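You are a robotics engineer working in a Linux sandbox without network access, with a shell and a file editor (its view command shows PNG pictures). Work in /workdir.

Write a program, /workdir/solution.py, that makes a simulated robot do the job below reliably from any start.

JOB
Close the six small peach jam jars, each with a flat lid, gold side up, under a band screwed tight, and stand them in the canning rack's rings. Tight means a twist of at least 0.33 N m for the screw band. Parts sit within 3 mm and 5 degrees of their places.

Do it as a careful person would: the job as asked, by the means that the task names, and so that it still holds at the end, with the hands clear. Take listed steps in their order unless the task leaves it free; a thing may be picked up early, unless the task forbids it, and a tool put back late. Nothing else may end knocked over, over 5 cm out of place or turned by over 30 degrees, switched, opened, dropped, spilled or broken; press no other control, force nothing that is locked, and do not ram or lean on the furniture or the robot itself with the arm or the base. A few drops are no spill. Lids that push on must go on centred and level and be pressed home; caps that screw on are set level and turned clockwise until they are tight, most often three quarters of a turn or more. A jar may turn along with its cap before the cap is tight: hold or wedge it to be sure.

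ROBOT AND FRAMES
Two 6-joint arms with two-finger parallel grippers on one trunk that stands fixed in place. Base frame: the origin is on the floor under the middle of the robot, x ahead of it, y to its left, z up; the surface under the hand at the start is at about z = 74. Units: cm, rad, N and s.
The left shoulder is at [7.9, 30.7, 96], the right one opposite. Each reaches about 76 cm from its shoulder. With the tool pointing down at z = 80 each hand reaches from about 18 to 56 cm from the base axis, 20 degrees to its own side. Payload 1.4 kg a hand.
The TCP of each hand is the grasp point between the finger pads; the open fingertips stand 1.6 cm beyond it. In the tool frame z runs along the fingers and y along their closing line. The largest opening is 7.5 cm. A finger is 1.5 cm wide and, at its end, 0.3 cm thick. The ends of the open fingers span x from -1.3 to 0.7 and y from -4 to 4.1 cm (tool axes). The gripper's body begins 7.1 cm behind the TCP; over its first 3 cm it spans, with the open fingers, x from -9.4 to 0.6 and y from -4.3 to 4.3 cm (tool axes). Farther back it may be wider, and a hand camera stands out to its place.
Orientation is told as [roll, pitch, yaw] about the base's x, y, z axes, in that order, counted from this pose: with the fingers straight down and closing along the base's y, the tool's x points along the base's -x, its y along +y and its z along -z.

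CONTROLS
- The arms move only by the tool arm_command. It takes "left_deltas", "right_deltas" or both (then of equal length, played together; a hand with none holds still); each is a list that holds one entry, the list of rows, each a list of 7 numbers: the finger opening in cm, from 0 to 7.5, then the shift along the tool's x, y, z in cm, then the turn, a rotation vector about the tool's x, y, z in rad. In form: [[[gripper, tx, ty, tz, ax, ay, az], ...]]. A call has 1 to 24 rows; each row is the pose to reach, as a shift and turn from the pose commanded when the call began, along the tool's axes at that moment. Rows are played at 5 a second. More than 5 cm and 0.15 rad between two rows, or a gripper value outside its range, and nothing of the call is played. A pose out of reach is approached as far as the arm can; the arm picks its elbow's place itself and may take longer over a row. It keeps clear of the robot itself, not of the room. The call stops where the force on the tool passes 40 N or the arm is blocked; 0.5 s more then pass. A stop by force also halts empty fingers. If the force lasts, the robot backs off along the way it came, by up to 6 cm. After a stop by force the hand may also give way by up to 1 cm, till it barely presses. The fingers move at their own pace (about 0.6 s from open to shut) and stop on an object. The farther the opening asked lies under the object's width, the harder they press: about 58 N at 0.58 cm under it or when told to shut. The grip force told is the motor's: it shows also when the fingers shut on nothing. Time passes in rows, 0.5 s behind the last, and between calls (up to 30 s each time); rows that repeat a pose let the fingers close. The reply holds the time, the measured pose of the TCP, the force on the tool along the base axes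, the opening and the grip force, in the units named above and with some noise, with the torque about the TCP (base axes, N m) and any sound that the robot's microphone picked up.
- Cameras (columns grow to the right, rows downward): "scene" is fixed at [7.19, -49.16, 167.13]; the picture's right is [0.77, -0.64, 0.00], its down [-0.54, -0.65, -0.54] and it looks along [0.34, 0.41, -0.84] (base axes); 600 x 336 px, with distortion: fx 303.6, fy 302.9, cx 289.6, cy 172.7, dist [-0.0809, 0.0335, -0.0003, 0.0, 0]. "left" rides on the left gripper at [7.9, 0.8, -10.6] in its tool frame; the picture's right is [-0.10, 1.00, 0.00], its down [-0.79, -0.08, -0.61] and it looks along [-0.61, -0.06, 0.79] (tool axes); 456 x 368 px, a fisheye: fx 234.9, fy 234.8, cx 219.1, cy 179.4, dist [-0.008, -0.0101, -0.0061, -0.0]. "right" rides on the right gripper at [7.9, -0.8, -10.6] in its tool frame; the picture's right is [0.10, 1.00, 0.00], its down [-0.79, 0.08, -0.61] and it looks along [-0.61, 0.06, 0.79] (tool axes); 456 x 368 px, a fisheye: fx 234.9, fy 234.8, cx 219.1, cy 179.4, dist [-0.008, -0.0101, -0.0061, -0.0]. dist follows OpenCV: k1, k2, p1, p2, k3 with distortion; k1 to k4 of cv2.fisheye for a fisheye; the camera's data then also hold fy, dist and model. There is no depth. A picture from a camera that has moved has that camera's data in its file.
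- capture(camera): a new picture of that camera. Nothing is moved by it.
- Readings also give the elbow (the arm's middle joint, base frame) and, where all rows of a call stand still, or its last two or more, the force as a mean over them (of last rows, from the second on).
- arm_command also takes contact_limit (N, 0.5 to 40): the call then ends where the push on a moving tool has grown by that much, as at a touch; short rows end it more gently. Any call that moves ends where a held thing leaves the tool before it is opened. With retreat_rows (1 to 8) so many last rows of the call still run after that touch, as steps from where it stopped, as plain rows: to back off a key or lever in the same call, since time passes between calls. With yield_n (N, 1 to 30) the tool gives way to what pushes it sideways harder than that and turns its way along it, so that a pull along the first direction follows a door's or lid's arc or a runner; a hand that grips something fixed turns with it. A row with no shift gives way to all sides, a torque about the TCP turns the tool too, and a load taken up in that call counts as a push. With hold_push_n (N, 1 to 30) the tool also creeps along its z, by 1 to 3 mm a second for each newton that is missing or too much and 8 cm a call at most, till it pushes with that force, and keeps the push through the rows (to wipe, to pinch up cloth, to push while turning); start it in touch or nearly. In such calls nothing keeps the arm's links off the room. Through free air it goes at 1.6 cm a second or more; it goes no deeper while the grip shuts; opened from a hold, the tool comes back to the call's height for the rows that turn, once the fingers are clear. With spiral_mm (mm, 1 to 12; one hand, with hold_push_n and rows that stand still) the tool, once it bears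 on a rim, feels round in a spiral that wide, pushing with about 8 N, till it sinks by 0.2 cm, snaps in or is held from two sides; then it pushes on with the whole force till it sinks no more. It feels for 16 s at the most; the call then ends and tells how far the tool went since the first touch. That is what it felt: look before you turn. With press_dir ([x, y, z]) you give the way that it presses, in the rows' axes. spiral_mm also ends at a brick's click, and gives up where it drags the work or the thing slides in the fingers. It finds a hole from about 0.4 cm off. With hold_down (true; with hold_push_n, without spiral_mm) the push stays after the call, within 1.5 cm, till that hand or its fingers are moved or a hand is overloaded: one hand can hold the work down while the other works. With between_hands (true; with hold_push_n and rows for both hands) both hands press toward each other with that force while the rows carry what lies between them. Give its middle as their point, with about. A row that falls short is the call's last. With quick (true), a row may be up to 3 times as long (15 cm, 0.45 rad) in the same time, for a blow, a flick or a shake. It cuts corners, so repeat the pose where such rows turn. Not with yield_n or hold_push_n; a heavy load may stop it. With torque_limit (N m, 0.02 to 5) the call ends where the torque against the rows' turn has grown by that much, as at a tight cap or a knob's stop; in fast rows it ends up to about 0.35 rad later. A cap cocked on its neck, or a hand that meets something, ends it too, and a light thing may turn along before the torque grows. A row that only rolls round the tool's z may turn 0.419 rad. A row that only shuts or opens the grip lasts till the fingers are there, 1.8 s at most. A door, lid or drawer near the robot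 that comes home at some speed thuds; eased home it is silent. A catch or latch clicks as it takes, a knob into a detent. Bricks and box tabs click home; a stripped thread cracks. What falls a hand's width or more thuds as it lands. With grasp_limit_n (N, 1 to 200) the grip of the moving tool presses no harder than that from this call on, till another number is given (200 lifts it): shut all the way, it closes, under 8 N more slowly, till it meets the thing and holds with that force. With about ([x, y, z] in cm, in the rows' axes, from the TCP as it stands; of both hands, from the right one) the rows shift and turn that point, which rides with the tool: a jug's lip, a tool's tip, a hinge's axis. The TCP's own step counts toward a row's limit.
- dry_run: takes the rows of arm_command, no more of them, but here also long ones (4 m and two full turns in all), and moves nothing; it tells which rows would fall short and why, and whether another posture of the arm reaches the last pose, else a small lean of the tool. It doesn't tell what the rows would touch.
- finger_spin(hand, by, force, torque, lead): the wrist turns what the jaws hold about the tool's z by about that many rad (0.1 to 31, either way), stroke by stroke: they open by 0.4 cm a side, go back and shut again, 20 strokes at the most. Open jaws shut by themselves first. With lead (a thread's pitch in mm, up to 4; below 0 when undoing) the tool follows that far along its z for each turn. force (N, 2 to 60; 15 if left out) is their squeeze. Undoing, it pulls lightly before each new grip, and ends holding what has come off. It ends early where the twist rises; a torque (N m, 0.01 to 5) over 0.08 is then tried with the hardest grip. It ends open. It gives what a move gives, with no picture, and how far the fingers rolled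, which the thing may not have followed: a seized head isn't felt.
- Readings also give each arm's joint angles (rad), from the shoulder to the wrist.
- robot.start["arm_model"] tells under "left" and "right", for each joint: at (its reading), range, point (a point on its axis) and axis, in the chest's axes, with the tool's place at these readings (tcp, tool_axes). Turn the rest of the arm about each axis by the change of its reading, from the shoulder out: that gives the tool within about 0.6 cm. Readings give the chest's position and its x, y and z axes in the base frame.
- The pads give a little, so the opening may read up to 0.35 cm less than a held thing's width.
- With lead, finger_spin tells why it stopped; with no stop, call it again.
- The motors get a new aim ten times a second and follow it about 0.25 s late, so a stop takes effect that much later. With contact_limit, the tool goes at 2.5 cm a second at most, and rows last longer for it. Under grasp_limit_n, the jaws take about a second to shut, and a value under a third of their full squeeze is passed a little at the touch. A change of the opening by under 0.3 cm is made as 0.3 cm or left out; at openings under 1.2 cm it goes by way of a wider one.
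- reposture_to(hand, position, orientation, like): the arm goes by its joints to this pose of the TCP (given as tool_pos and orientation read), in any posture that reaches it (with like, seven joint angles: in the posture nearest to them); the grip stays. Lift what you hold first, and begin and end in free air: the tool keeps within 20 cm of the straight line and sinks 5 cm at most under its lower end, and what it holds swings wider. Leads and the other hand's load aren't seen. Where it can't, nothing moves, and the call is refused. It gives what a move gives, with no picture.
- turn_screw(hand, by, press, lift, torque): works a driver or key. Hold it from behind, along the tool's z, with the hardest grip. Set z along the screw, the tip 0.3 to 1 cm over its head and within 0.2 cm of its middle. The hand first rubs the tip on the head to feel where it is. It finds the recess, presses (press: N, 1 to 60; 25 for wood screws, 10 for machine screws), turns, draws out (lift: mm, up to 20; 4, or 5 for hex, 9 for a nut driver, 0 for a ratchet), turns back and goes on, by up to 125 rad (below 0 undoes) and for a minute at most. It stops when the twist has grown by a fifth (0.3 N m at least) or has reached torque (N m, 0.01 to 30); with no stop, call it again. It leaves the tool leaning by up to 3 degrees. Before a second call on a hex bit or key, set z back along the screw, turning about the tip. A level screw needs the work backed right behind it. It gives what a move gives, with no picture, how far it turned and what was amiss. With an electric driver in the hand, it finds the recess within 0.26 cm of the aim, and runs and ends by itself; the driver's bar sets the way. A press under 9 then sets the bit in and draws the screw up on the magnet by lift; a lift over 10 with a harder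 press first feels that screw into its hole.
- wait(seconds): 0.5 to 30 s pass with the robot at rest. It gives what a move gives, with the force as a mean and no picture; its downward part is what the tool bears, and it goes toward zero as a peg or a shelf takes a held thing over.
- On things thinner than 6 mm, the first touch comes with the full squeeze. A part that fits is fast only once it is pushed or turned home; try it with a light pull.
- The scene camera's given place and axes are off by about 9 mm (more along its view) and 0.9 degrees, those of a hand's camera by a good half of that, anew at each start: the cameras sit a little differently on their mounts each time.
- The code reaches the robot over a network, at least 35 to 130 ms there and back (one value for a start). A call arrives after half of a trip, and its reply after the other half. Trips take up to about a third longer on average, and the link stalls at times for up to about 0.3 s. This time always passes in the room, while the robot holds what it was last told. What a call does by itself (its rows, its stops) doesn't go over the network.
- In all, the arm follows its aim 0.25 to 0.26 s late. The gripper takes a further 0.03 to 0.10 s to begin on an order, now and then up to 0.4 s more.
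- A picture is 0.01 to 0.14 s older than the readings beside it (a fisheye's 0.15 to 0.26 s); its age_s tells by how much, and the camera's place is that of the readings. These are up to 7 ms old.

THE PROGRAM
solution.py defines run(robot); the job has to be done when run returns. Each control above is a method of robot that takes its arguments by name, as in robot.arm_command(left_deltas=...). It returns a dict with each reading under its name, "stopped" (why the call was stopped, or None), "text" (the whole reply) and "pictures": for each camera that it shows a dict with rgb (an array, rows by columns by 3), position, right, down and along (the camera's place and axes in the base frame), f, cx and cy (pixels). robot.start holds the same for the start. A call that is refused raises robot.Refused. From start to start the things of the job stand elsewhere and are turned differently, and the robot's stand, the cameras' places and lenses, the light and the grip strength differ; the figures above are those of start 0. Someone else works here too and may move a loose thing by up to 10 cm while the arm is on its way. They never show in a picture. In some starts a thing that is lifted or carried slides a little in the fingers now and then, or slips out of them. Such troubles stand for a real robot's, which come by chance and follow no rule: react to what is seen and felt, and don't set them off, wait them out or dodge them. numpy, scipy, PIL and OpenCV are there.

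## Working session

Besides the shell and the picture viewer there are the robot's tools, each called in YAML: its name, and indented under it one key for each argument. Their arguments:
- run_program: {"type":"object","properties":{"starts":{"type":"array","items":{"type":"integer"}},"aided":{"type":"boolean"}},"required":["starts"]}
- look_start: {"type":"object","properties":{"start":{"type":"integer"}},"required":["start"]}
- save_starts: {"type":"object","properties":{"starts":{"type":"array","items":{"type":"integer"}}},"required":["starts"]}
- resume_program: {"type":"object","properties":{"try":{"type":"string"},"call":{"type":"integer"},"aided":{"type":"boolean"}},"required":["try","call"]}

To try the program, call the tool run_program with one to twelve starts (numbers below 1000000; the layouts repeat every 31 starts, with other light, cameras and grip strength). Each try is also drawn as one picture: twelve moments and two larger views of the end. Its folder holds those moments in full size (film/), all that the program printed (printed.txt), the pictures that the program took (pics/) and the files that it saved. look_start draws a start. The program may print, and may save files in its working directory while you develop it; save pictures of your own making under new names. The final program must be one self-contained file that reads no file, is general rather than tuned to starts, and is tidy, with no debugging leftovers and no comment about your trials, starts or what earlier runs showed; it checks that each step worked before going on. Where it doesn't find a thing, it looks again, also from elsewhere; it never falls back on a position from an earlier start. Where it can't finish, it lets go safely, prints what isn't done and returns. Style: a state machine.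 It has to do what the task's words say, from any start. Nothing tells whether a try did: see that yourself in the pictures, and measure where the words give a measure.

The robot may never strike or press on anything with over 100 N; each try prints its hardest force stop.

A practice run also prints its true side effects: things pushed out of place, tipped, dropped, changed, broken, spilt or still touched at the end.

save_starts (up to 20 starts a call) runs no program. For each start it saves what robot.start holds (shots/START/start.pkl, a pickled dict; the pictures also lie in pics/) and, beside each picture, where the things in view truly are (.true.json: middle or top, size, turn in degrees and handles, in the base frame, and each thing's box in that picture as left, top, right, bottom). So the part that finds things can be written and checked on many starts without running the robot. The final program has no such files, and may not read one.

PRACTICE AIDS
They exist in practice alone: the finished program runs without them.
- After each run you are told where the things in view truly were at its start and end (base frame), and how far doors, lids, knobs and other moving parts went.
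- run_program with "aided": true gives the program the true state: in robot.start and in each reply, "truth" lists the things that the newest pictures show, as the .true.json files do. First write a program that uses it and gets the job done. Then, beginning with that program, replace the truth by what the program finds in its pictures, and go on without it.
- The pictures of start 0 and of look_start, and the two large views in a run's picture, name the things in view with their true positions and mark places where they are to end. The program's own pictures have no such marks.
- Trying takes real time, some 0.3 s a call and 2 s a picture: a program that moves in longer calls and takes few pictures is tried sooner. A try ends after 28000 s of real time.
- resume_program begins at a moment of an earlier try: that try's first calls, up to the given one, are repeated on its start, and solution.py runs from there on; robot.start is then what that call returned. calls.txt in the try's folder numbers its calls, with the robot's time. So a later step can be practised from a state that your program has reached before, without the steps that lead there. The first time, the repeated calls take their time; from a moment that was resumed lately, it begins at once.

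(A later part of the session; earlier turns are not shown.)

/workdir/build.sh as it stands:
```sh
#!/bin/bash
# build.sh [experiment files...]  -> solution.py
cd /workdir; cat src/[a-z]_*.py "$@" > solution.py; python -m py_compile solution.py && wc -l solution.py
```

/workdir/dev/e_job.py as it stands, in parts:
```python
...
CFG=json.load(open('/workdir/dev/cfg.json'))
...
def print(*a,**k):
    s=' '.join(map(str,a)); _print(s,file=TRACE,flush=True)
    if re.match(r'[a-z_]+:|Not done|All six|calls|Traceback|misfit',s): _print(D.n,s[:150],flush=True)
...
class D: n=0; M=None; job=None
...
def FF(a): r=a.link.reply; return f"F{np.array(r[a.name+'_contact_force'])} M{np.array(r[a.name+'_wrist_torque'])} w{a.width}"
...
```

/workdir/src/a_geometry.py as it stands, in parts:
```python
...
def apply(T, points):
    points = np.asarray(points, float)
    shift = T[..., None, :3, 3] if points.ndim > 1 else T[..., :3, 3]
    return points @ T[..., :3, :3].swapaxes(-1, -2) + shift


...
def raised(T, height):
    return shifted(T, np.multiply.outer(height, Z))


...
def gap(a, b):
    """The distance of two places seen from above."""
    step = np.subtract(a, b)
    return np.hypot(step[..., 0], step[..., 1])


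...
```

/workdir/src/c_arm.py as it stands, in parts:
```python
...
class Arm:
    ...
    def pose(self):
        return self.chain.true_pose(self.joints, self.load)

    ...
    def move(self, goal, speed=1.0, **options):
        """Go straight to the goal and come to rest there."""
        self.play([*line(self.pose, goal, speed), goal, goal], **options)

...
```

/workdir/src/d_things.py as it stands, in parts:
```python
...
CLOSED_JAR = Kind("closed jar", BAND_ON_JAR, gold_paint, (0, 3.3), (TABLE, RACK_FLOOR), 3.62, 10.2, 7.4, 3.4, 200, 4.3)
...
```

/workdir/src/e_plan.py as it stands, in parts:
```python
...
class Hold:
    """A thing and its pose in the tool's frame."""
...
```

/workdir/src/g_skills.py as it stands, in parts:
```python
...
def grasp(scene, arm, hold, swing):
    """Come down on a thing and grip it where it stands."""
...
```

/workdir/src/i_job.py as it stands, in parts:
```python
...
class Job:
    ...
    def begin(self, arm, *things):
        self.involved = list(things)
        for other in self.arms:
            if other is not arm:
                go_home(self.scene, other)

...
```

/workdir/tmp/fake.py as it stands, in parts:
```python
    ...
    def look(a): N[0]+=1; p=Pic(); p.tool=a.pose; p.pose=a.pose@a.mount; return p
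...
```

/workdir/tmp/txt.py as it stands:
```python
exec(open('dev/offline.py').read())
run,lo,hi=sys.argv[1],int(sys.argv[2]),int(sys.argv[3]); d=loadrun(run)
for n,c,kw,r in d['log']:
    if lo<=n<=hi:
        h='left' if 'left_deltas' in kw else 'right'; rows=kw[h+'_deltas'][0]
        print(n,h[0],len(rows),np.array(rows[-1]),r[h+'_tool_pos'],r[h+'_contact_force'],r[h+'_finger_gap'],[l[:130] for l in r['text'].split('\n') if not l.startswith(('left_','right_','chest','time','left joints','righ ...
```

```bash
cd /workdir && cat src/d_things.py src/f_survey.py
```

```text
# ---------------------------------------------------------------- finding the things

BOARD, POST = TABLE + 1.0, TABLE + 1.8      # the tops of the lids' board and of its posts
LEDGE, LEDGE_LEVELS = 16.5, (80.0, 86.5)    # the plate that bears the arms may reach over the table
CENTRED = 0.17                              # a jar this near its ring's middle is left alone
CELL = 0.4
AREA = np.stack(np.meshgrid(np.arange(10, 90, CELL), np.arange(-68, 86, CELL), [0.0], indexing="ij"), -1)[:, :, 0]


def jam_paint(picture):
    return ramp(picture.colour, 0.25, 0.45) * ramp(picture.redness, 0.36, 0.44)


def gold_paint(picture):
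    return ramp(picture.colour, 0.24, 0.38) * ramp(picture.redness, 0.44, 0.38)


def brass_paint(picture):
    return ramp(picture.colour, 0.07, 0.2) * ramp(picture.redness, 0.5, 0.42)


@dataclass(eq=False)
class Kind:
    """How a sort of thing looks and how it is held."""
    name: str
    shape: Shape
    paint: object       # marks the pixels that have its colour
    painted: tuple      # the radii between which its top has that colour
    feet: tuple         # the levels on which it may stand
    radius: float
    height: float
    tip: float          # the fingertips' height over its foot when it is gripped
    hover: float        # the hand waits this far above that for a last look
    squeeze: float
    weight: float


OPEN_JAR = Kind("open jar", JAR, jam_paint, (0, 2.6), (TABLE,), 3.35, JAR_HEIGHT, 5.9, 5.2, 200, 4.2)
LIDDED_JAR = Kind("jar with a lid", LID_ON_JAR, gold_paint, (0, 3.1), (TABLE,), 3.35, 10.0, 5.9, 5.4, 200, 4.2)
BANDED_JAR = Kind("jar with a loose band", LOOSE_ON_JAR, gold_paint, (0, 3.3), (), 3.62, 10.9, 8.9, 2.6, 200, 4.3)
CLOSED_JAR = Kind("closed jar", BAND_ON_JAR, gold_paint, (0, 3.3), (TABLE, RACK_FLOOR), 3.62, 10.2, 7.4, 3.4, 200, 4.3)
FLAT_LID = Kind("lid", LID, gold_paint, (0, 3.1), (POST, TABLE), 3.35, 0.4, -0.1, 1.6, 12, 0.0)
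SCREW_BAND = Kind("band", BAND, brass_paint, (2.9, 3.6), (TABLE,), 3.62, BAND_HEIGHT, 0.35, 1.8, 40, 0.0)
JARS = (OPEN_JAR, LIDDED_JAR, BANDED_JAR, CLOSED_JAR)
KINDS = (*JARS, FLAT_LID, SCREW_BAND)


@dataclass(eq=False)
class Thing:
    kind: Kind
    place: np.ndarray       # the middle of its foot
    off: np.ndarray = None  # how far it was seen to stand from the middle of its ring
    troubles: int = 0

    @property
    def top(self):
        return self.place + [0, 0, self.kind.height]

    @property
    def centred(self):
        return self.off is not None and np.hypot(*self.off[:2]) < CENTRED


def suggestions(picture, kind, foot):
    """The places where the picture's colours suggest a thing of this kind."""
    level = foot + kind.shape.outline[-1][0, 2]
    points = AREA + [0, 0, level]
    pixels = picture.project(points)
    near = np.linalg.norm(points - picture.pose[:3, 3], axis=-1) < 2.5 * (picture.pose[2, 3] - level)
    paint = (picture.sample(kind.paint(picture), pixels) - 0.5) * (picture.sees(pixels) & near)
    radius = np.hypot(*np.mgrid[-13:14, -13:14]) * CELL
    low, high = kind.painted
    own = (radius >= low) & (radius <= high)
    others = [zone / zone.sum() for zone in (abs(radius - high - 1.15) < 0.45, radius < low - 1.3) if zone.any()]
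    score = cv2.filter2D(paint.astype(np.float32), -1, (own / own.sum() - np.mean(others, axis=0)).astype(np.float32))
    return AREA[(score > 0.35) & (score >= cv2.dilate(score, np.ones((9, 9), np.uint8)))] + [0, 0, foot]


def paint_share(picture, kind, place):
    """How much of the thing's top has its colour, or None if it is not in view."""
    pixels = picture.project(place + circle(kind.painted[1] - 0.4, kind.shape.outline[-1][0, 2], 24))
    seen = picture.sees(pixels)
    return picture.sample(kind.paint(picture), pixels)[seen].mean() if seen.mean() > 0.6 else None


def find_jam(picture, place):
    """A jar's place, mended sideways by the jam that shows through its glass; None if it is not about there."""
    side = np.cross([0, 0, 1], picture.pose[:3, 3] - place)
    side /= np.linalg.norm(side)
    steps, shifts = np.arange(-6.0, 6.01, 0.05), np.arange(-1.5, 1.51, 0.05)
    jam = ramp(picture.colour, 0.12, 0.32) * ramp(picture.redness, 0.34, 0.42) * ramp(picture.redness, 0.8, 0.65)
    across = place + steps[:, None, None] * side + np.outer(np.arange(3.0, 6.1, 0.5), [0, 0, 1])
    profile = picture.sample(jam, picture.project(across)).mean(axis=1)
    beyond = np.abs(steps - shifts[:, None]) - 3.1
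    flanks = -beyond * np.exp(-(beyond / 0.8) ** 2)
    match = flanks @ profile / np.maximum(flanks, 0).sum(axis=1)
    return place + side * shifts[np.argmax(match)] if match.max() > 0.4 else None


def sight_things(picture):
    """What a picture may show: each a kind, a level, a place and a merit."""
    for kind in KINDS:
        for foot in kind.feet:
            for place in suggestions(picture, kind, foot):
                fit = fit_shape(picture, kind.shape, upright(place), reach=5.0, height=0.02)
                if fit.support > 0.55 and fit.seen > 0.6:
                    nearness = 30 / np.linalg.norm(fit.place - picture.pose[:3, 3])
                    yield kind, foot, fit.place, (fit.support - 0.53) * fit.seen * nearness ** 2


def find_things(pictures, sightings):
    """The things on which the pictures agree, the surest first."""
    claims = []
    for kind, foot, place, _ in sightings:
        places, merits = zip(*[(p, m) for k, f, p, m in sightings if k is kind and f == foot and gap(p, place) < 1.2])
        claims.append((sum(merits), Thing(kind, np.r_[np.average(places, axis=0, weights=merits)[:2], foot])))
    things = []
    for merit, thing in sorted(claims, key=lambda claim: -claim[0]):
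        if merit < 0.1 or any(gap(thing.place, other.place) < 5.5 for other in things):
            continue
        if thing.kind in JARS:
            shares = [paint_share(p, thing.kind, thing.place) for p in pictures if gap(p.pose[:3, 3], thing.place) < 42]
            shares = [share for share in shares if share is not None]
            if not shares or np.mean(np.array(shares) > 0.5) < 0.6:
                continue
        things.append(thing)
    return things


def rack_holes(picture):
    found = find_holes(picture)
    return np.empty((0, 3)) if found is None else picture.on_plane(found[0], PLATE)


def hole_errors(rack, places):
    """How far each place lies from the nearest hole of a rack at this pose."""
    cells = apply(inverse(rack), places)[:, :2] / HOLE_PITCH + (HOLE_COUNT - 1) / 2
    return (cells - np.clip(np.round(cells), 0, HOLE_COUNT - 1)) * HOLE_PITCH @ rack[:3, :2].T


def is_astray(rack, holes):
    return len(holes) > 0 and np.mean(np.linalg.norm(hole_errors(rack, holes), axis=1) > 0.7) > 0.15


def rack_shift(picture, rack, near):
    """How far the holes round a place appear from where they belong, or None if too few of them show."""
    places = dark_spots(picture)[1]
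    errors = hole_errors(rack, places[np.linalg.norm(places - near, axis=1) < 13.0])
    errors = errors[np.linalg.norm(errors, axis=1) < 0.7]
    if len(errors) < 5:
        return None
    agreeing = errors[np.linalg.norm(errors - np.median(errors, axis=0), axis=1) < 0.2]
    return agreeing.mean(axis=0) if len(agreeing) >= max(5, 0.6 * len(errors)) else None


def find_rack(views):
    """The rack's pose from the holes seen in several views, or None."""
    holes = max(views, key=len)
    distances, nearest = cKDTree(holes).query(holes, 3)
    steps = (holes[nearest[:, 1:]] - holes[:, None])[distances[:, 1:] < 1.2 * HOLE_PITCH]
    R = rot([0, 0, np.angle(np.exp(4j * np.arctan2(steps[:, 1], steps[:, 0])).mean()) / 4])
    phase = np.angle(np.exp(2j * np.pi * (holes @ R)[:, :2] / HOLE_PITCH).mean(axis=0))
    grid = frame(R, R @ [*phase * HOLE_PITCH / (2 * np.pi), PLATE])
    rack = rack_in_grid(apply(inverse(grid), np.vstack(views)))
    return None if rack is None else grid @ rack


def find_ledge(picture):
    """How far forward the plate under the arms reaches, from a picture taken above its edge, where it is darkest."""
    xs, ys = np.arange(12.0, 21.0, 0.1), picture.pose[1, 3] + np.arange(-16.0, 16.0)
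    reaches = []
    for z in LEDGE_LEVELS:
        pixels = picture.project(np.stack(np.meshgrid(xs, ys, [z]), -1)[:, :, 0])
        bright = np.average(picture.sample(picture.bright, pixels), axis=0, weights=picture.sees(pixels) + 1e-6)
        reaches.append(xs[bright < 1.08 * bright.min()].max())
    return float(np.clip(min(reaches) + 0.4, LEDGE - 2, LEDGE + 2.2))


# ---------------------------------------------------------------- moving about and looking round

CLEAR = TABLE + 17.0                        # the hand is above everything from this height on
RACK_GUESSES = ((45, 8), (38, 8), (52, 8), (45, 22), (45, -6))
RACK_VIEWS = ((0.15, -0.7, 36), (0.3, -1.4, 32), (0.7, -0.6, 37), (0.8, 0.1, 35),      # lean, spin, distance
              (0.6, 0.9, 33), (0.3, 1.4, 34), (0.0, 0.6, 31), (0.1, 0.0, 29))
OVERVIEWS = {"left": ((-18, 30, 0.0), (-18, 40, 1.2), (-2, 10, 1.2), (-2, 30, 1.2), (14, 30, 1.2), (6, 40, 1.2),
                      (-2, 30, -1.2), (-2, 50, -1.2), (-18, 50, -1.2)),      # x and y from the rack, and the spin
             "right": ((-10, -40, -1.2), (-18, -40, 0.0), (-10, -30, 0.0), (-18, -10, 0.0), (-2, -30, 1.2), (-10, -40, 1.2))}


def view_of(arm, target, distance, lean=0.0, spin=0.0):
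    """A pose in free air, near the one wished for, from which the camera sees the target."""
    heading = arm.chain.heading_to(target)
    for more in sorted(np.arange(-0.48, 0.9, 0.08), key=abs):
        R = tool_axes(heading, lean + more, spin)
        T = frame(R, target - R @ (SIGHT * distance + arm.mount[:3, 3]))
        T = raised(T, max(0.0, CLEAR - min(T[2, 3], apply(T, arm.mount[:3, 3])[2])))
        if arm.chain.reaches(T, margin=0.12) and arm.chain.bend(T) < 2.5 and arm.chain.distance_to(T[:3, 3]) > 21:
            return T
    return None


def try_to_go(scene, arm, goal):
    for find in [] if goal is None else [scene.route] if arm.hold is None else [scene.low_route, scene.route]:
        rows = find(arm, arm.pose, goal, arm.hold)
        if rows is not None:
            follow(arm, rows)
            return True
    return False


def follow(arm, rows):
    """Follow a way. Before a jar is raised over anything, make sure that it has not slid down on to the table."""
    load, halts = 0.0 if arm.hold is None else arm.hold.thing.kind.weight, []
    if load:
        low = (rows @ arm.hold.in_tool)[:, 2, 3] < TABLE + 3.0
        halts = [n + 1 for n in np.flatnonzero(low[:-1] & ~low[1:] & arm.can_halt(rows[:-1], arm.hold)) if n > 3]
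    for part in np.split(rows, halts):
        arm.play([*part, part[-1]], load=load)
        if arm.unburdened:
            raise Setback("the jar has slid down in the fingers")


def go(scene, arm, goal):
    if not try_to_go(scene, arm, goal):
        raise Setback(f"the {arm.name} arm finds no free way")


def home_of(arm):
    """Out of the other arm's way, high over its own side."""
    heading, place = (0.6, [28.0, 45.0]) if arm.name == "left" else (-0.9, [23.0, -52.0])
    return frame(tool_axes(heading, 0.2), [*place, CLEAR + 6])


def is_home(arm):
    return np.linalg.norm(arm.pose[:3, 3] - home_of(arm)[:3, 3]) < 2.0


def go_home(scene, arm):
    if not is_home(arm):
        go(scene, arm, home_of(arm))


def survey_rack(scene, arm):
    """Calibrate the arm on the rack's holes; returns the rack's pose as this arm knows it."""
    for x, y in RACK_GUESSES:
        if try_to_go(scene, arm, view_of(arm, np.array([x, y, PLATE]), 38, 0.3)):
            holes = arm.note_rack(arm.look())
            if holes is not None:
                break
    else:
        raise Setback("the rack is not to be seen")
    for sweep in range(4):
        for lean, spin, distance in RACK_VIEWS:
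            middle = (holes.min(axis=0) + holes.max(axis=0)) / 2
            if try_to_go(scene, arm, view_of(arm, middle, distance + 2 * sweep, lean, spin * (1 - 0.2 * sweep))):
                picture = arm.look()
                more = arm.note_rack(picture)
                holes = holes if more is None else np.vstack([holes, more])
        rack = arm.calibrate(picture) if len(arm.rack_views) >= 8 else None
        if rack is not None:
            return rack
    raise Setback(f"the {arm.name} arm could not be calibrated")


def calibrate_arms(scene, arms):
    """Calibrate both arms and give them one frame; returns the rack's pose in it."""
    racks = []
    for arm in arms:
        racks.append(survey_rack(scene, arm))
        go_home(scene, arm)
    if racks[0][:3, 0] @ racks[1][:3, 0] < 0:
        racks[1] = turned(racks[1], about("z", np.pi))
    rack = between(*racks, 0.5)
    for arm, own in zip(arms, racks):
        arm.chain.base = rack @ inverse(own) @ arm.chain.base
    return rack


def measure_ledge(scene, arms):
    reaches = []
    for arm, y in zip(arms, (18.0, -8.0)):
        go(scene, arm, view_of(arm, np.array([26.0, y, TABLE]), 36))
        reaches.append(find_ledge(arm.look()))
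        go_home(scene, arm)
    return max(reaches)


def overview(scene, arm, sweep):
    """Pictures of the arm's side of the table; each sweep takes them from other sides."""
    pictures = []
    for x, y, spin in OVERVIEWS[arm.name]:
        target = np.array([max(scene.rack[0, 3] + x, 27.0), scene.rack[1, 3] + y, TABLE])
        view = view_of(arm, target, 36, 0.0, (spin, -spin or 0.9, -0.9 * (spin == 0))[sweep])
        if view is not None and scene.allows(arm, view[None, None], margin=1.0)[0] and try_to_go(scene, arm, view):
            pictures.append(arm.look())
    go_home(scene, arm)
    return pictures
```

```bash
cd /workdir && cat src/c_arm.py
```

```text
# ---------------------------------------------------------------- one arm

OPEN = 7.5
BASE_PITCH = -0.015      # the arms' feet usually stand tilted back by this much
FINGERTIPS = np.array([[0.63, -3.86, 1.12], [0.63, 3.86, 1.12]])    # their corners seen by the camera


class Setback(Exception):
    """A step did not work; the state machine looks again and decides anew."""


def strides(poses, speed, turn):
    """How many rows it takes from each pose to the next, at up to speed cm and turn rad a row."""
    steps = np.diff(poses, axis=0)
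    return np.maximum(np.linalg.norm(steps[:, :3, 3], axis=1) / speed,
                      np.linalg.norm(steps[:, :3, :3], axis=(1, 2)) / np.sqrt(2) / turn) + 1e-6


def paced(way, speed):
    """Rows along a way (the pose for each share of it) that start and end gently, at up to speed cm a row."""
    cruise = int(np.ceil(6 * strides(way(np.linspace(0, 1, 7)), speed, 0.125).max()))
    paces = np.array([0.3, 0.7] + [1.0] * (cruise - 2) + [0.7, 0.3] if cruise > 1 else [0.6, 0.4])
    return way(np.cumsum(paces) / paces.sum())


def line(A, B, speed):
    return paced(lambda share: between(A, B, share), speed)


class Arm:
    """An arm with its camera. Poses are true ones, as far as the calibration knows them."""

    def __init__(self, link, name):
        self.link, self.name = link, name
        start = link.reply
        self.chain = Chain(start["arm_model"][name], frame(np.array(start["chest axes"]).T, start["chest position"]))
        self.mount = self.read_mount = inverse(self.read_pose) @ Picture(start["pictures"][name]).read_pose
        self.hidden = None              # the pixels that the hand itself covers
        self.opening = OPEN
        self.load = 0.0                 # N, the weight that the hand bears
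        self.aim = None                 # the commanded pose, while the hand presses
        self.hold = None
        self.rack_views, self.greys = [], []

    def reading(self, what):
        return self.link.reply[f"{self.name}_{what}"]

    @property
    def read_pose(self):
        R = Rotation.from_euler("xyz", self.reading("orientation")).as_matrix()
        return frame(R @ TOOL_DOWN, self.reading("tool_pos"))

    @property
    def joints(self):
        return self.chain.read_joints(self.read_pose)

    @property
    def pose(self):
        return self.chain.true_pose(self.joints, self.load)

    @property
    def width(self):
        return self.reading("finger_gap")

    @property
    def force(self):
        """What the hand feels beside its load."""
        return self.reading("contact_force") + self.load * Z

    @property
    def touches(self):
        return self.force[2] > 5.5 or np.linalg.norm(self.force) > 12.0

    @property
    def held_pose(self):
        return self.pose @ self.hold.in_tool

    @property
    def unburdened(self):
        """Whether a lifted jar still stands on something, as its missing weight tells."""
        return self.load > 0 and self.force[2] > 2.4 and self.held_pose[2, 3] < TABLE + 5.5

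    def can_halt(self, poses, hold):
        """Whether the arm can stand still with this load: the robot takes too long a lag for a blockage."""
        return self.chain.give(poses, hold.thing.kind.weight) < 4.6

    def look(self):
        time.sleep(0.5)                 # pictures are older than the readings, so the arm must have come to rest
        picture = Picture(self.link.call("capture", camera=self.name)["pictures"][self.name], hidden=self.hidden)
        picture.joints = self.chain.read_joints(picture.read_pose @ inverse(self.read_mount))
        picture.tool = self.chain.true_pose(picture.joints, self.load)
        picture.pose = picture.tool @ self.mount
        return picture

    def sweep(self, A, B, speed):
        """Rows from A to B on which all joints move evenly."""
        chain = self.chain
        a, b = chain.read_joints(inverse(chain.base) @ np.array([A, B]))
        return paced(lambda share: chain.base @ chain.read_pose(a + np.outer(share, b - a)), speed)

    def play(self, poses, push=None, twist=0.0, load=None, **limit):
        """Follow the poses row by row; tells whether the given limit ended the move.

        The soft joints are aimed beyond the poses, so that they bear the load (N) and the fingertips press
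        straight down with push (N, one number or one for each pose) and twist clockwise (N m)."""
        chain, poses = self.chain, np.array(poses)
        if not chain.reaches(poses, margin=-0.1, bend=0.02).all():
            raise Setback(f"a pose is out of the {self.name} arm's reach")
        origin = chain.aim(self.joints, -self.load) if self.aim is None else self.aim
        loads = np.interp(np.arange(len(poses)), [-1, min(3, len(poses) - 1)],
                          [self.load, self.load if load is None else load])
        aims = chain.aim(chain.true_joints(poses, loads), (0.0 if push is None else push) - loads, twist)
        aims = np.array([origin, *aims])
        counts = np.ceil(strides(aims, 4.5, 0.14))
        aims = np.vstack([between(A, B, np.arange(1, n + 1) / n) for A, B, n in zip(aims, aims[1:], counts)])
        self.aim, self.load = None, loads[-1]
        for first in range(0, len(aims), 24):
            part = aims[first:first + 24]
            steps = inverse(origin) @ part
            if self.rows(np.c_[steps[:, :3, 3], rotvec(steps[:, :3, :3])], **limit):
                return True
            if push is not None and "out of reach" in self.link.reply["text"]:
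                raise Setback(f"the {self.name} arm cannot press there")
            origin = part[-1]
        if np.linalg.norm((self.pose - poses[-1])[:3, 3]) > (4.0 if "out of reach" in self.link.reply["text"] else 7.0):
            raise Setback(f"the {self.name} arm has fallen short")
        self.aim = None if push is None else origin
        return False

    def rows(self, rows, **options):
        rows = [[float(v) for v in (self.opening, *row)] for row in rows]
        reply = self.link.call("arm_command", **{f"{self.name}_deltas": [rows]}, **options)
        stopped = reply["stopped"]
        if stopped and not ("torque_limit" in options and "torque" in stopped):
            raise Setback(stopped)
        return bool(stopped)

    def move(self, goal, speed=1.0, **options):
        """Go straight to the goal and come to rest there."""
        self.play([*line(self.pose, goal, speed), goal, goal], **options)

    def rise(self, height):
        """Go up, and in toward the shoulder as far as a stretched arm needs to."""
        heading = about("z", self.chain.heading_to(self.pose[:3, 3]))[:, 0]
        goals = shifted(self.pose, height * Z - np.outer([0.0, 0.7, 1.4, 2.1], heading))
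        goal = next(iter(goals[self.chain.bend(goals) > 0.45]), goals[-1])
        for _ in range(3):
            self.move(goal)
            if self.pose[2, 3] > goal[2, 3] - 1.0:
                break

    def is_at(self, goal, within):
        """Whether the hand, or the foot of what it holds, is this near the goal: forward, sideways and up."""
        point = np.zeros(3) if self.hold is None else self.hold.in_tool[:3, 3]
        error = np.array([np.cross(goal[:3, 1], Z), goal[:3, 1], Z]) @ apply(goal - self.pose, point)
        return np.all(np.abs(error) < within) and np.linalg.norm(rotvec(goal[:3, :3] @ self.pose[:3, :3].T)) < 0.015

    def settle(self, goal, within, tries=4):
        """Creep to the goal until the hand is there, or touches something."""
        for _ in range(tries):
            if self.is_at(goal, within) or self.touches:
                break
            self.move(goal)

    def descend(self, goal, step):
        """Go straight down in short steps, each of which mends the drift of the last; tells whether the way was free."""
        height = self.pose[2, 3] - goal[2, 3]
        for rest in np.linspace(height, 0, max(int(np.ceil(height / step)), 1) + 1)[1:]:
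            self.move(raised(goal, rest), 0.6)
            if self.touches:
                return False
        return True

    def relax(self):
        """Stop pressing."""
        if self.aim is not None:
            self.play([self.pose] * 2, push=0.0)
            self.aim = None
        for _ in range(5):
            if self.force[2] > 5.5:
                self.rise(0.5)

    def grip(self, opening, force=200):
        self.opening = opening
        self.rows(np.zeros((2, 6)), grasp_limit_n=force)

    # ---- calibration on the rack's grid of holes

    def note_rack(self, picture):
        """Keep what a picture tells of the camera's pose over the rack's grid."""
        self.greys.append(picture.bright)
        found = find_holes(picture)
        if found is None:
            return None
        pixels, cells, turn = found
        holes = np.c_[cells * HOLE_PITCH, np.zeros(len(cells))]
        R = rot([0, 0, turn])
        guess = inverse(frame(R, np.mean(picture.on_plane(pixels, PLATE) - holes @ R.T, axis=0))) @ picture.pose

        def moved(x):
            return guess @ frame(rot(x[3:]), x[:3])

        fit = least_squares(lambda x: (picture.image_of(apply(inverse(moved(x)), holes)) - pixels).ravel(),
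                            np.zeros(6), loss="soft_l1", f_scale=0.3)
        if np.median(np.abs(fit.fun)) > 0.25:
            return None
        camera = moved(fit.x)
        self.rack_views.append((picture.joints, camera, holes))
        return apply(picture.pose @ inverse(camera), holes)

    def calibrate(self, picture):
        """Fit the joints' offsets, the base and the camera's mount; returns the rack's pose, or None."""
        grey = np.median(self.greys, axis=0)
        tips = find_fingertips(grey, picture.image_of(apply(inverse(self.read_mount), FINGERTIPS)))
        chain, views = self.chain, self.rack_views
        joints, cameras = (np.array([view[k] for view in views]) for k in (0, 1))
        prior = np.r_[np.radians([0.3, 0.4, 2.5, 2.0, 2.5]), [0.5] * 3, [0.007] * 3, 0.6, 0.004, 0.008, 9, 9, 1]
        first = chain.true_pose(views[0][0]) @ self.mount @ inverse(views[0][1])
        first = frame(rot([0, 0, rotvec(first[:3, :3])[2]]), [*first[:2, 3], PLATE])

        def adopt(x):
            chain.offsets = np.r_[0.0, x[:5]]
            self.mount = frame(rot(x[8:11]) @ self.read_mount[:3, :3], self.read_mount[:3, 3] + x[5:8])
            R = rot([x[12], x[13] + BASE_PITCH, 0])
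            chain.base = frame(R, chain.shoulder - R @ chain.shoulder + x[11] * Z)
            return frame(rot([0, 0, x[16]]) @ first[:3, :3], first[:3, 3] + [x[14], x[15], 0])

        def align(grid):
            """For each view, the whole steps and quarter turns that lay its holes on the common grid."""
            shifts = []
            for q, camera, holes in views:
                seen = inverse(grid) @ chain.true_pose(q) @ self.mount @ inverse(camera)
                R = rot([0, 0, np.round(rotvec(seen[:3, :3])[2] / (np.pi / 2)) * np.pi / 2])
                middle = holes.mean(axis=0)
                steps = np.round((apply(seen, middle) - R @ middle) / HOLE_PITCH) * [1, 1, 0]
                shifts.append(frame(R, steps * HOLE_PITCH))
            return shifts

        def errors(x, shifts, trust):
            grid = adopt(x)
            E = inverse(chain.true_pose(joints)) @ grid @ np.array(shifts) @ cameras @ inverse(self.mount)
            misses = np.c_[trust * E[:, :3, 3] / 0.06, rotvec(E[:, :3, :3]) / 0.002].ravel()
            fingers = (picture.image_of(apply(inverse(self.mount), FINGERTIPS)) - tips).ravel() / 0.25
            return np.concatenate([misses, fingers, x / prior])

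        x = np.zeros(len(prior))
        for trust in (0.0, 0.3, 1.0):
            shifts = align(adopt(x))
            fit = least_squares(errors, x, args=(shifts, trust), loss="soft_l1", f_scale=2, x_scale=prior, max_nfev=12)
            x = fit.x
        self.misfit = float(np.sqrt(np.mean(fit.fun[:-len(prior)] ** 2)))
        self.hidden = gripper_mask(grey, tips)
        grid = adopt(x)
        rack = rack_in_grid(np.vstack([apply(shift, view[2]) for view, shift in zip(views, shifts)]))
        return None if rack is None or self.misfit > 2.5 else grid @ rack


def gripper_mask(grey, tips):
    """The pixels that the open hand hides, from the median of its pictures."""
    u, v = np.round(tips.mean(axis=0)).astype(int)
    level = (np.median(grey[v + 130:v + 170, u - 40:u + 40]) + np.median(grey[v - 60:v + 40, u - 30:u + 30])) / 2
    dark = grey < level
    dark[:int(tips[:, 1].min()) - 4] = False
    dark[v + 135:] = True
    _, labels = cv2.connectedComponents(dark.astype(np.uint8))
    return cv2.dilate((labels == labels[-1, u]).astype(np.uint8), np.ones((5, 5), np.uint8)) > 0


def rack_in_grid(holes):
    """The rack's pose in a grid of which these holes were seen, or None if they leave it open."""
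    cells = np.round(holes[:, :2] / HOLE_PITCH).astype(int)
    options = []
    for size, turn in ((HOLE_COUNT, 0.0), (HOLE_COUNT[::-1], np.pi / 2)):
        middle = np.median(cells, axis=0).astype(int) - size // 2
        for step in np.ndindex(13, 13):
            low = middle + np.array(step) - 6
            inside = np.all((cells >= low) & (cells < low + size), axis=1).sum()
            options.append((inside, *(low + (size - 1) / 2) * HOLE_PITCH, turn))
    (count, x, y, turn), (second, *_) = sorted(options, reverse=True)[:2]
    return frame(rot([0, 0, turn]), [x, y, 0]) if count >= second + 3 and count > 0.9 * len(cells) else None


class Link:
    """The robot, with its newest readings."""

    def __init__(self, robot):
        self.robot, self.reply = robot, dict(robot.start)

    def call(self, control, **arguments):
        try:
            reply = getattr(self.robot, control)(**arguments)
        except self.robot.Refused as refusal:
            raise Setback(f"{control} was refused: {refusal}") from None
        self.reply.update(reply)
        return reply
```

```bash
cd /workdir && python3 tmp/txt.py 029_start12 404 408 | cut -c1-420; echo; python3 tmp/txt.py 027_start3 632 635 | cut -c1-420
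```

```text
404 r 6 [7.5  0.55 0.04 0.77 0.   0.   0.  ] [28.64, -8.03, 85.66] [0.2, -0.8, 0.6] 7.5 
405 r 8 [7.5  3.35 0.1  0.34 0.01 0.01 0.  ] [27.24, -10.16, 83.28] [0.4, -0.3, -0.1] 7.5 
406 r 2 [0. 0. 0. 0. 0. 0. 0.] [27.28, -10.2, 83.29] [0.9, 0.6, 0.8] 7.22 
407 r 7 [ 0.   -3.82 -0.62 -2.3   0.01 -0.09 -0.01] [28.56, -9.13, 87.18] [0.8, 0.3, 0.2] 0.0 ['stopped in row 7 (right hand): the held thing left the tool; the commanded pose is now the measured one']

632 l 4 [ 7.5   2.05 -0.09  1.47  0.    0.08  0.  ] [31.44, -14.96, 97.06] [2.4, -3.5, 0.5] 7.5 
633 l 24 [  7.5   47.01  28.61 -19.86  -0.47   0.2   -1.46] [31.82, 43.41, 97.94] [-1.0, 0.4, -1.5] 7.5 
634 l 4 [ 7.5   2.81  3.52  0.31 -0.03  0.02 -0.13] [27.74, 45.53, 97.11] [1.1, 0.4, 1.2] 7.5 
635 l 6 [ 7.5   3.18 -7.21 -2.38  0.03  0.18  0.29] [28.76, 37.56, 98.6] [-1.1, 0.6, -0.1] 7.5 
```

```bash
cd /workdir && cat dev/e_job.py; cat dev/s_far.py | head -30; grep -n "" runs/029_start12/trace.txt | awk -F'[: ]+' '$2>=385 && $2<=420' | cut -c1-200 | head -30
```

```text
import pickle,os,io,re,sys,json,traceback
np.set_printoptions(linewidth=200,suppress=True,precision=2)
CFG=json.load(open('/workdir/dev/cfg.json'))
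KEY=re.search(r'start(\d+)',os.getcwd()).group(1)
LOG=[];PICS=[];CHK={}
_print=print; TRACE=open('trace.txt','w')
def print(*a,**k):
    s=' '.join(map(str,a)); _print(s,file=TRACE,flush=True)
    if re.match(r'[a-z_]+:|Not done|All six|calls|Traceback|misfit',s): _print(D.n,s[:150],flush=True)
class Enough(Exception): pass
class D: n=0; M=None; job=None
_call=Link.call
def _c(s,control,**kw):
    if D.n>=CFG.get('max_calls',2500): raise Enough
    D.n+=1; r=_call(s,control,**kw)
    if control!='capture': LOG.append((D.n,control,{k:v for k,v in kw.items()},{k:v for k,v in r.items() if k not in('pictures','truth')}))
    if r.get('stopped'): print(f'  [{D.n}] stopped:',r['stopped'])
    if r.get('sound'): print(f'  [{D.n}] sound:',r['sound'])
    return r
Link.call=_c
_look=Arm.look
def _l(a):
    p=_look(a); f=sys._getframe(1); PICS.append((D.n,a.name,f.f_code.co_name,p.pose,p.tool,a.width,a.link.reply.get('truth'))); return p
Arm.look=_l
def TR(place,key=''):
    L=[t for t in D.job.left.link.reply.get('truth') or [] if key in t['name'] and 'rack' not in t['name']]
    if not L or D.M is None: return ''
    t=min(L,key=lambda t:gap(apply(D.M,t['centre']),place)); c=apply(D.M,[*t['centre'][:2],t['foot_top_z'][0]])
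    return f"true-est {c-place} t{t['tilt']}" if gap(c,place)<12 else ''
_fit=fit_shape
def fit_shape(picture,shape,start,reach=6.0,height=0.1,tilt=1e-4):
    f=_fit(picture,shape,start,reach,height,tilt); who=sys._getframe(1).f_code.co_name
    if who not in('sight_things','<genexpr>'):
        name=[k for k,v in globals().items() if v is shape][0]
        print(f'   {D.n} {who[:8]} {name} d{f.place-start[:3,3]} s{f.support:.2f}/{f.seen:.2f}'+(f' tilt {f.tilt:.3f}' if tilt>1e-3 else ''),TR(f.place,{'LID':'lid','BAND':'band'}.get(name,'jam jar')))
    return f
_jam=find_jam
def find_jam(p,place):
    r=_jam(p,place); print(f'   {D.n} jam',None if r is None else f"{r-place} {TR(r,'jam jar')}"); return r
_rs=rack_shift
def rack_shift(p,rack,near):
    r=_rs(p,rack,near); print(f'   {D.n} rack_shift',r); return r
_mr=measure_in_ring
def measure_in_ring(scene,arm,jar):
    r=_mr(scene,arm,jar); print(f'   {D.n} OFF',r,TR(scene.ring_at(jar.place),'jam jar')); return r
def FF(a): r=a.link.reply; return f"F{np.array(r[a.name+'_contact_force'])} M{np.array(r[a.name+'_wrist_torque'])} w{a.width}"
def traced(name,note):
    g=globals(); fn=g[name]
    def w(*a,**k):
        r=fn(*a,**k); arm=[x for x in a if isinstance(x,Arm)][0]; print(f'   {D.n} {name}',note(arm,r),FF(arm)); return r
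    g[name]=w
_let=let_go
def let_go(arm,height):
    if arm.hold is not None:
        if CFG.get('extra'): arm.look()
        p=arm.held_pose[:3,3]; ring=D.job.scene.ring_at(p); print(f'   {D.n} release {p}','' if ring is None else f'ring{p-ring}',FF(arm))
    _let(arm,height)
_lift=lift
def lift(scene,arm):
    _lift(scene,arm)
    if CFG.get('extra') and arm.hold.thing.kind in JARS: arm.look()
_desc=Arm.descend
def descend(arm,goal,step):
    r=_desc(arm,goal,step)
    if not r: print(f'   {D.n} TOUCH',sys._getframe(1).f_code.co_name,(inverse(goal)@arm.pose)[:3,3],FF(arm))
    return r
Arm.descend=descend
for n in ('grasp','lift','lay_lid','press_down','turn_band','twist_band','hover_over'): traced(n,lambda a,r:f"{'' if r is None else r} {a.held_pose[:3,3] if a.hold else ''}")
traced('grip_jar_body',lambda a,r:'')
class P(pickle.Pickler):
    def persistent_id(s,o): return ('k',KINDS.index(o)) if isinstance(o,Kind) else ('a',("left","right").index(o.name)) if isinstance(o,Arm) else ('c',o.__name__) if isinstance(o,type) and o.__name__ in('Scene','Thing','Hold','Move') else None
    def reducer_override(s,o): return (object.__new__,(type(o),),o.__dict__) if isinstance(o,(Scene,Thing,Hold,Move)) else NotImplemented
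class U(pickle.Unpickler):
    def persistent_load(s,p): return KINDS[p[1]] if p[0]=='k' else D.job.arms[p[1]] if p[0]=='a' else globals()[p[1]]
def run(robot):
    path=f'/workdir/cache/{KEY}.pkl'; c=pickle.load(open(path,'rb')) if os.path.exists(path) and (CFG.get('cache') or CFG.get('resume')) else None
    now=dict(robot.start); now.pop('pictures',None)
    class R:
        Refused=robot.Refused; start=c['start'] if c else robot.start
        def __getattr__(s,k): return getattr(robot,k)
    J=D.job=Job(R()); J.left.link.reply.update(now); start=R.start
    def frames(rack):
        if 'truth' in start:
            t=[t for t in start['truth'] if 'rack' in t['name']][0]; yaw=np.radians(t['yaw']); a=rotvec(rack[:3,:3])[2]; yw=a+((yaw-a+np.pi/2)%np.pi-np.pi/2)
            D.M=rack@inverse(frame(rot([0,0,yw]),[*t['centre'][:2],PLATE]))
    cal=globals()['calibrate_arms']
    def calibrated(scene,arms):
        if c:
            for a in arms: a.chain.offsets,a.chain.base,a.mount,a.hidden=c[a.name]
            rack=c['rack']
        else:
            rack=cal(scene,arms); print('misfit',[(len(a.rack_views),round(a.misfit,2)) for a in arms])
            if not os.path.exists(path): pickle.dump(dict(start=dict(start),rack=rack,**{a.name:(a.chain.offsets,a.chain.base,a.mount,a.hidden) for a in arms}),open(path,'wb'))
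        frames(rack); return rack
    globals()['calibrate_arms']=calibrated
    def wrap(name):
        fn=getattr(J,name)
        def w():
            if name!='decide':
                b=io.BytesIO(); P(b).dump((J.scene,J.jar,J.move,J.involved,J.surveyed,J.setbacks,[(a.hold,a.opening,a.load,a.aim,a.chain.offsets,a.chain.base,a.mount) for a in J.arms])); CHK[D.n]=(name,b.getvalue())
                m=J.move; print(f'{D.n} {name.upper()}',f'{m.arm.name} {m.hold.thing.kind.name} {m.hold.thing.place} lean {np.arccos(-m.hold.in_tool[2,2]):.2f} {m.pick} > {m.place} {m.drop}' if isinstance(m,Move) and name in('shift','put_lid','put_band','stand_in_rack') else '',flush=True)
            if name=='recover' and J.setbacks>CFG.get('max_setbacks',99): raise Enough
            if name in CFG.get('stop',{}):
                CFG['stop'][name]-=1
                if CFG['stop'][name]<0: return None
            t=time.process_time(); r=fn()
            if name=='survey': print('  ',{k.name:len(J.scene.of(k)) for k in KINDS if J.scene.of(k)},'ledge %.1f'%J.scene.ledge)
            if name=='decide' and time.process_time()-t>8: print('   decide took %.0f'%(time.process_time()-t))
            return r
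        w.__name__=name; setattr(J,name,w)
    for n in 'calibrate survey decide shift put_lid put_band start_thread regrip_band screw_tight stand_in_rack centre_in_ring check_in_ring recover finish give_up'.split(): wrap(n)
    if CFG.get('resume'):
        tr,D.n=CFG['resume']; name,b=pickle.load(open(f'/workdir/runs/{tr}/log.pkl','rb'))['chk'][D.n]
        J.scene,J.jar,J.move,J.involved,J.surveyed,J.setbacks,A=U(io.BytesIO(b)).load(); J.planner=Planner(J.scene,*J.arms); J.calibrated=True; frames(c['rack'])
        for a,x in zip(J.arms,A): a.hold,a.opening,a.load,a.aim,a.chain.offsets,a.chain.base,a.mount=x; a.hidden=c[a.name][3]
        J.calibrate=getattr(J,CFG.get('state') or name)
    if CFG.get('script'):
        G=globals(); G['J']=J; exec(open('/workdir/dev/'+CFG['script']).read(),G); dec=J.decide
        def once(): J.decide=dec; return G['script'](J)
        J.decide=once
    try: J.run()
    except Enough: pass
    except Exception: _print(traceback.format_exc()[-900:])
    print('calls',D.n,'setbacks',J.setbacks,'cpu %.0f'%time.process_time())
    pickle.dump(dict(log=LOG,pics=PICS,chk=CHK,hidden={a.name:a.hidden for a in J.arms},M=D.M),open('log.pkl','wb'))
def script(J):
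    sc,a=J.scene,J.left; jar=max(sc.of(OPEN_JAR),key=lambda t:a.chain.distance_to(t.place))
    hold=Hold(jar,1.2); sw=sc.swings(a,hold,jar.place); print('far',jar.place,a.chain.distance_to(jar.place),sw)
    grasp(sc,a,hold,sw[0]); cmd=[a.read_pose]
    rows=a.rows
    def r2(R,**k):
        try: return rows(R,**k)
        finally:
            cmd[0]=cmd[0]@frame(rot(R[-1][3:]),R[-1][:3]); m=a.read_pose
            print(D.n,'held',a.held_pose[:3,3],'lag',(cmd[0]-m)[:3,3],np.linalg.norm(rotvec(cmd[0][:3,:3]@m[:3,:3].T)).round(3),(100*(a.chain.read_joints(cmd[0])-a.joints)).round(1),FF(a),'load',a.load)
    a.rows=r2; a.hold=hold; start=a.pose
    inward=-about("z",a.chain.heading_to(jar.place))[:,0]
    goal=shifted(start,6*inward+2.5*Z); a.move(goal,load=4.2); a.look()
    a.move(goal); a.move(raised(goal,1)); a.move(raised(goal,2)); a.move(raised(goal,4)); a.move(shifted(goal,2*Z-3*inward)); a.move(shifted(goal,3*Z-3*inward)); a.move(shifted(goal,5*Z-3*inward))
    a.look(); start=shifted(start,6*inward)
    a.move(raised(start,1.0)); a.descend(start,0.35)
    for load in (2.0,0.0): a.play([raised(a.pose,-0.05)]*4,load=load)
    a.rows=rows; let_go(a,5.0)
106:   396 release [ 27.73 -10.25  73.8 ]  F[-0.9 -0.2 -0.9] M[-0.07 -0.04  0.  ] w7.1
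107:398 STAND_IN_RACK right closed jar [ 27.73 -10.25  73.95] lean 0.60 0.25 > [52.96 -0.55 74.55] 0.0
108:   400 locate BAND_ON_JAR d[-0.11  0.22 -0.06] s0.89/1.00 true-est [-0.08 -0.22  0.06] t0
109:   402 last_loo BAND_ON_JAR d[ 0.02 -0.12  0.09] s0.91/1.00 true-est [-0.1  -0.1  -0.03] t0
110:   406 grasp  [ 27.69 -10.17  74.03] F[0.9 0.6 0.8] M[ 0.11 -0.02 -0.03] w7.22
113:407 RECOVER 
114:   408 release [29.32 -8.62 77.84]  F[0.8 0.3 0.2] M[-0.03 -0.01  0.  ] w0.0
115:413 SURVEY 
```

```bash
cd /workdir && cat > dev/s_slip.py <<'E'
def script(J):
    sc=J.scene; m=J.move; a=m.arm; jar=J.jar; V=CFG.get('v',{})
    CLOSED_JAR.squeeze=V.get('squeeze',200)
    hold=Hold(jar,V.get('lean',m.hold.lean))
    def truth():
        a.look(); L=[t for t in a.link.reply['truth'] if 'jam jar' in t['name']]
        t=min(L,key=lambda t:gap(apply(D.M,t['centre']),jar.place)); print('x:',apply(D.M,t['centre']),t['tilt'],'tcp',a.pose[:3,3],FF(a))
    J.begin(a,jar); grasp(sc,a,hold,m.pick); truth()
    start=a.pose
    try:
        for h in V.get('steps',[0.5,1,1.5,2,2.5,3,4,5,6]):
            a.move(raised(start,h),V.get('speed',1.0),load=4.3); truth()
    except Setback as e:
        print('x:',e); truth(); truth()
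E
echo '{"resume":["029_start12",398],"state":"decide","script":"s_slip.py","v":{}}' > dev/cfg.json; timeout 500 python3 tmp/fake.py 1 2>&1 | tail -3; ./build.sh dev/e_job.py
```

```text
All six jars are closed tight and stand in the rack.
1 calls 826 6s
2240 solution.py
```

resume_program:
  try: "029_start12"
  call: 398
  aided: true

```text
start 12: the program ran to its end; ended at 842 s after 78 calls; force stops 0; side effects: jj band2 is still touched; picture: runs/032_start12/film.png
truly, at the start (base frame, cm): canning rack middle [48.3, -0.9, 75.6], turned -89.0 degrees; small peach jam jar middle [66.5, 47.6, 78.9], turned -141.0 degrees; flat jam lid middle [48.8, -26.5, 76.0], turned -171.0 degrees; small peach jam jar middle [28.1, 20.6, 78.9], turned -124.0 degrees; flat jam lid middle [50.4, -36.3, 76.0], turned -171.0 degrees; small peach jam jar middle [63.5, 2.7, 78.9], turned -105.0 degrees; flat jam lid middle [52.0, -46.2, 76.0], turned -171.0 degrees; small peach jam jar middle [54.6, 42.7, 78.9], turned -172.0 degrees; flat jam lid middle [58.7, -24.9, 76.0], turned -171.0 degrees; small peach jam jar middle [41.9, 31.2, 78.9], turned -93.0 degrees; flat jam lid middle [60.3, -34.7, 76.0], turned -171.0 degrees; small peach jam jar middle [42.0, 42.1, 78.9], turned 74.0 degrees; flat jam lid middle [61.9, -44.6, 76.0], turned -171.0 degrees; screw band middle [29.9, -14.7, 74.8], turned 69.0 degrees; screw band middle [29.7, 31.4, 74.8], turned -107.0 degrees; screw band middle [34.6, -32.4, 74.8], turned -157.0 degrees
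truly, at the end (base frame, cm): canning rack middle [48.3, -0.8, 75.6], turned -89.0 degrees; small peach jam jar middle [66.5, 47.6, 78.9], turned -141.0 degrees; flat jam lid middle [53.0, 9.1, 84.3], turned 163.0 degrees; small peach jam jar middle [52.9, 9.0, 79.4], turned 127.0 degrees; flat jam lid middle [28.5, -10.2, 89.8], turned 136.0 degrees; small peach jam jar middle [28.4, -10.1, 84.9], turned 177.0 degrees; flat jam lid middle [52.0, -46.2, 76.0], turned -171.0 degrees; small peach jam jar middle [54.6, 42.7, 78.9], turned -172.0 degrees; flat jam lid middle [58.7, -24.9, 76.0], turned -171.0 degrees; small peach jam jar middle [41.9, 31.2, 78.9], turned -93.0 degrees; flat jam lid middle [60.3, -34.7, 76.0], turned -171.0 degrees; small peach jam jar middle [42.0, 42.1, 78.9], turned 74.0 degrees; flat jam lid middle [61.9, -44.6, 76.0], turned -171.0 degrees; screw band middle [52.9, 9.0, 83.9], turned 137.0 degrees; screw band middle [29.7, 31.4, 74.8], turned -107.0 degrees; screw band middle [28.5, -10.1, 89.4], turned -109.0 degrees
409 stand_in_rack: stopped in row 7 (right hand): the held thing left the tool; the commanded pose is now the measured one
458 x: [ 28.57 -10.12  78.9 ] 0 tcp [ 28.18 -10.57  83.08] F[-0.4 -0.6 -0.4] M[ 0.09 -0.03  0.01] w7.22
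460 x: [28.57 -9.92 79.5 ] 0 tcp [ 28.31 -10.52  83.72] F[ 1.1  2.1 -3.9] M[-0.05  0.08 -0.06] w7.22
462 x: [ 28.47 -10.02  79.8 ] 0 tcp [ 28.14 -10.49  83.96] F[-0.3  0.1 -4.4] M[0.   0.02 0.01] w7.22
464 x: [28.47 -9.92 80.4 ] 0 tcp [ 28.2  -10.53  84.52] F[ 0.1 -0.2 -4.7] M[-0.04 -0.01  0.  ] w7.22
466 x: [ 28.37 -10.02  80.8 ] 0 tcp [ 28.08 -10.6   84.96] F[ 0.1  0.2 -4.5] M[-0.02  0.    0.03] w7.22
468 x: [ 28.67 -10.12  81.6 ] 0 tcp [ 28.28 -10.55  85.74] F[ 0.4 -0.7 -4.6] M[-0.02  0.01 -0.02] w7.22
470 x: [ 28.47 -10.12  81.8 ] 0 tcp [ 28.16 -10.59  85.95] F[ 0.   0.  -5.3] M[0.   0.02 0.02] w7.22
472 x: [28.47 -9.92 82.7 ] 0 tcp [ 28.21 -10.54  86.9 ] F[ 0.7  1.2 -4.8] M[ 0.02 -0.01 -0.01] w7.22
474 x: [28.57 -9.92 84.1 ] 0 tcp [ 28.23 -10.54  88.26] F[-0.5  0.5 -4.5] M[-0.02  0.   -0.04] w7.22
476 x: [ 28.37 -10.02  84.9 ] 0 tcp [ 28.11 -10.58  89.06] F[-0.3  0.6 -5.7] M[-0.02 -0.03  0.02] w7.22
476 calls 476 setbacks 1 cpu 4
```

```bash
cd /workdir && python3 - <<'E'
s=open('dev/e_job.py').read()
s=s.replace("        J.decide=once\n","        J.decide=once\n        if CFG.get('resume') and CFG.get('state')=='decide': J.calibrate=once\n")
open('dev/e_job.py','w').write(s)
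E
./build.sh dev/e_job.py; python3 tmp/txt.py 032_start12 408 410 | cut -c1-300
```

```text
2241 solution.py
408 r 2 [0. 0. 0. 0. 0. 0. 0.] [27.37, -10.08, 83.4] [0.0, 0.6, -0.1] 7.22 
409 r 7 [ 0.   -3.92 -0.6  -2.22  0.02 -0.08 -0.01] [28.85, -8.83, 87.57] [0.3, 0.7, -0.2] 0.0 ['stopped in row 7 (right hand): the held thing left the tool; the commanded pose is now the measured one']
410 r 2 [7.5 0.  0.  0.  0.  0.  0. ] [28.85, -8.87, 87.54] [-0.2, 0.1, -0.3] 7.5 
```

resume_program:
  try: "029_start12"
  call: 398
  aided: true

```text
start 12: the program ran to its end; ended at 750 s after 28 calls; force stops 0; side effects: jj band2 is still touched; picture: runs/033_start12/film.png
truly, at the start (base frame, cm): canning rack middle [48.3, -0.9, 75.6], turned -89.0 degrees; small peach jam jar middle [66.5, 47.6, 78.9], turned -141.0 degrees; flat jam lid middle [48.8, -26.5, 76.0], turned -171.0 degrees; small peach jam jar middle [28.1, 20.6, 78.9], turned -124.0 degrees; flat jam lid middle [50.4, -36.3, 76.0], turned -171.0 degrees; small peach jam jar middle [63.5, 2.7, 78.9], turned -105.0 degrees; flat jam lid middle [52.0, -46.2, 76.0], turned -171.0 degrees; small peach jam jar middle [54.6, 42.7, 78.9], turned -172.0 degrees; flat jam lid middle [58.7, -24.9, 76.0], turned -171.0 degrees; small peach jam jar middle [41.9, 31.2, 78.9], turned -93.0 degrees; flat jam lid middle [60.3, -34.7, 76.0], turned -171.0 degrees; small peach jam jar middle [42.0, 42.1, 78.9], turned 74.0 degrees; flat jam lid middle [61.9, -44.6, 76.0], turned -171.0 degrees; screw band middle [29.9, -14.7, 74.8], turned 69.0 degrees; screw band middle [29.7, 31.4, 74.8], turned -107.0 degrees; screw band middle [34.6, -32.4, 74.8], turned -157.0 degrees
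truly, at the end (base frame, cm): canning rack middle [48.3, -0.8, 75.6], turned -89.0 degrees; small peach jam jar middle [66.5, 47.6, 78.9], turned -141.0 degrees; flat jam lid middle [53.0, 9.1, 84.3], turned 163.0 degrees; small peach jam jar middle [52.9, 9.0, 79.4], turned 127.0 degrees; flat jam lid middle [27.6, -10.3, 89.8], turned 135.0 degrees; small peach jam jar middle [27.6, -10.3, 84.9], turned 175.0 degrees; flat jam lid middle [52.0, -46.2, 76.0], turned -171.0 degrees; small peach jam jar middle [54.6, 42.7, 78.9], turned -172.0 degrees; flat jam lid middle [58.7, -24.9, 76.0], turned -171.0 degrees; small peach jam jar middle [41.9, 31.2, 78.9], turned -93.0 degrees; flat jam lid middle [60.3, -34.7, 76.0], turned -171.0 degrees; small peach jam jar middle [42.0, 42.1, 78.9], turned 74.0 degrees; flat jam lid middle [61.9, -44.6, 76.0], turned -171.0 degrees; screw band middle [52.9, 9.0, 83.9], turned 137.0 degrees; screw band middle [29.7, 31.4, 74.8], turned -107.0 degrees; screw band middle [27.6, -10.3, 89.4], turned -111.0 degrees
408 x: [ 27.57 -10.23  78.9 ] 0 tcp [ 27.19 -10.74  83.01] F[0.1 0.5 0.5] M[-0.04 -0.02  0.05] w7.22
410 x: [ 27.77 -10.02  79.3 ] 0 tcp [ 27.38 -10.64  83.42] F[-1.1 -0.8 -5.4] M[-0.04  0.01 -0.05] w7.22
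412 x: [ 27.57 -10.23  79.8 ] 0 tcp [ 27.14 -10.81  83.93] F[ 0.1 -0.5 -4.1] M[ 0.    0.01 -0.05] w7.22
414 x: [ 27.57 -10.13  80.5 ] 0 tcp [ 27.17 -10.76  84.55] F[ 0.  -0.2 -5.1] M[-0.01  0.03  0.  ] w7.22
416 x: [ 27.67 -10.12  80.8 ] 0 tcp [ 27.18 -10.69  84.92] F[ 0.1 -0.1 -4.2] M[-0.02  0.03  0.03] w7.22
418 x: [ 27.57 -10.13  81.4 ] 0 tcp [ 27.11 -10.77  85.53] F[ 0.1  0.  -4.9] M[-0.01 -0.01 -0.01] w7.22
420 x: [ 27.57 -10.13  81.9 ] 0 tcp [ 27.21 -10.75  86.04] F[ 1.1  0.9 -4.9] M[-0.03 -0.01 -0.01] w7.22
422 x: [ 27.67 -10.12  82.9 ] 0 tcp [ 27.17 -10.67  86.94] F[ 0.6  0.3 -4.9] M[ 0.   -0.01 -0.04] w7.22
424 x: [ 27.77 -10.12  84.  ] 0 tcp [ 27.35 -10.73  88.08] F[-1.3 -0.1 -4.8] M[-0.01  0.   -0.01] w7.22
426 x: [ 27.57 -10.23  84.9 ] 0 tcp [ 27.16 -10.83  88.94] F[ 0.2  0.5 -4.2] M[-0.03  0.01 -0.03] w7.22
426 calls 426 setbacks 0 cpu 1
```

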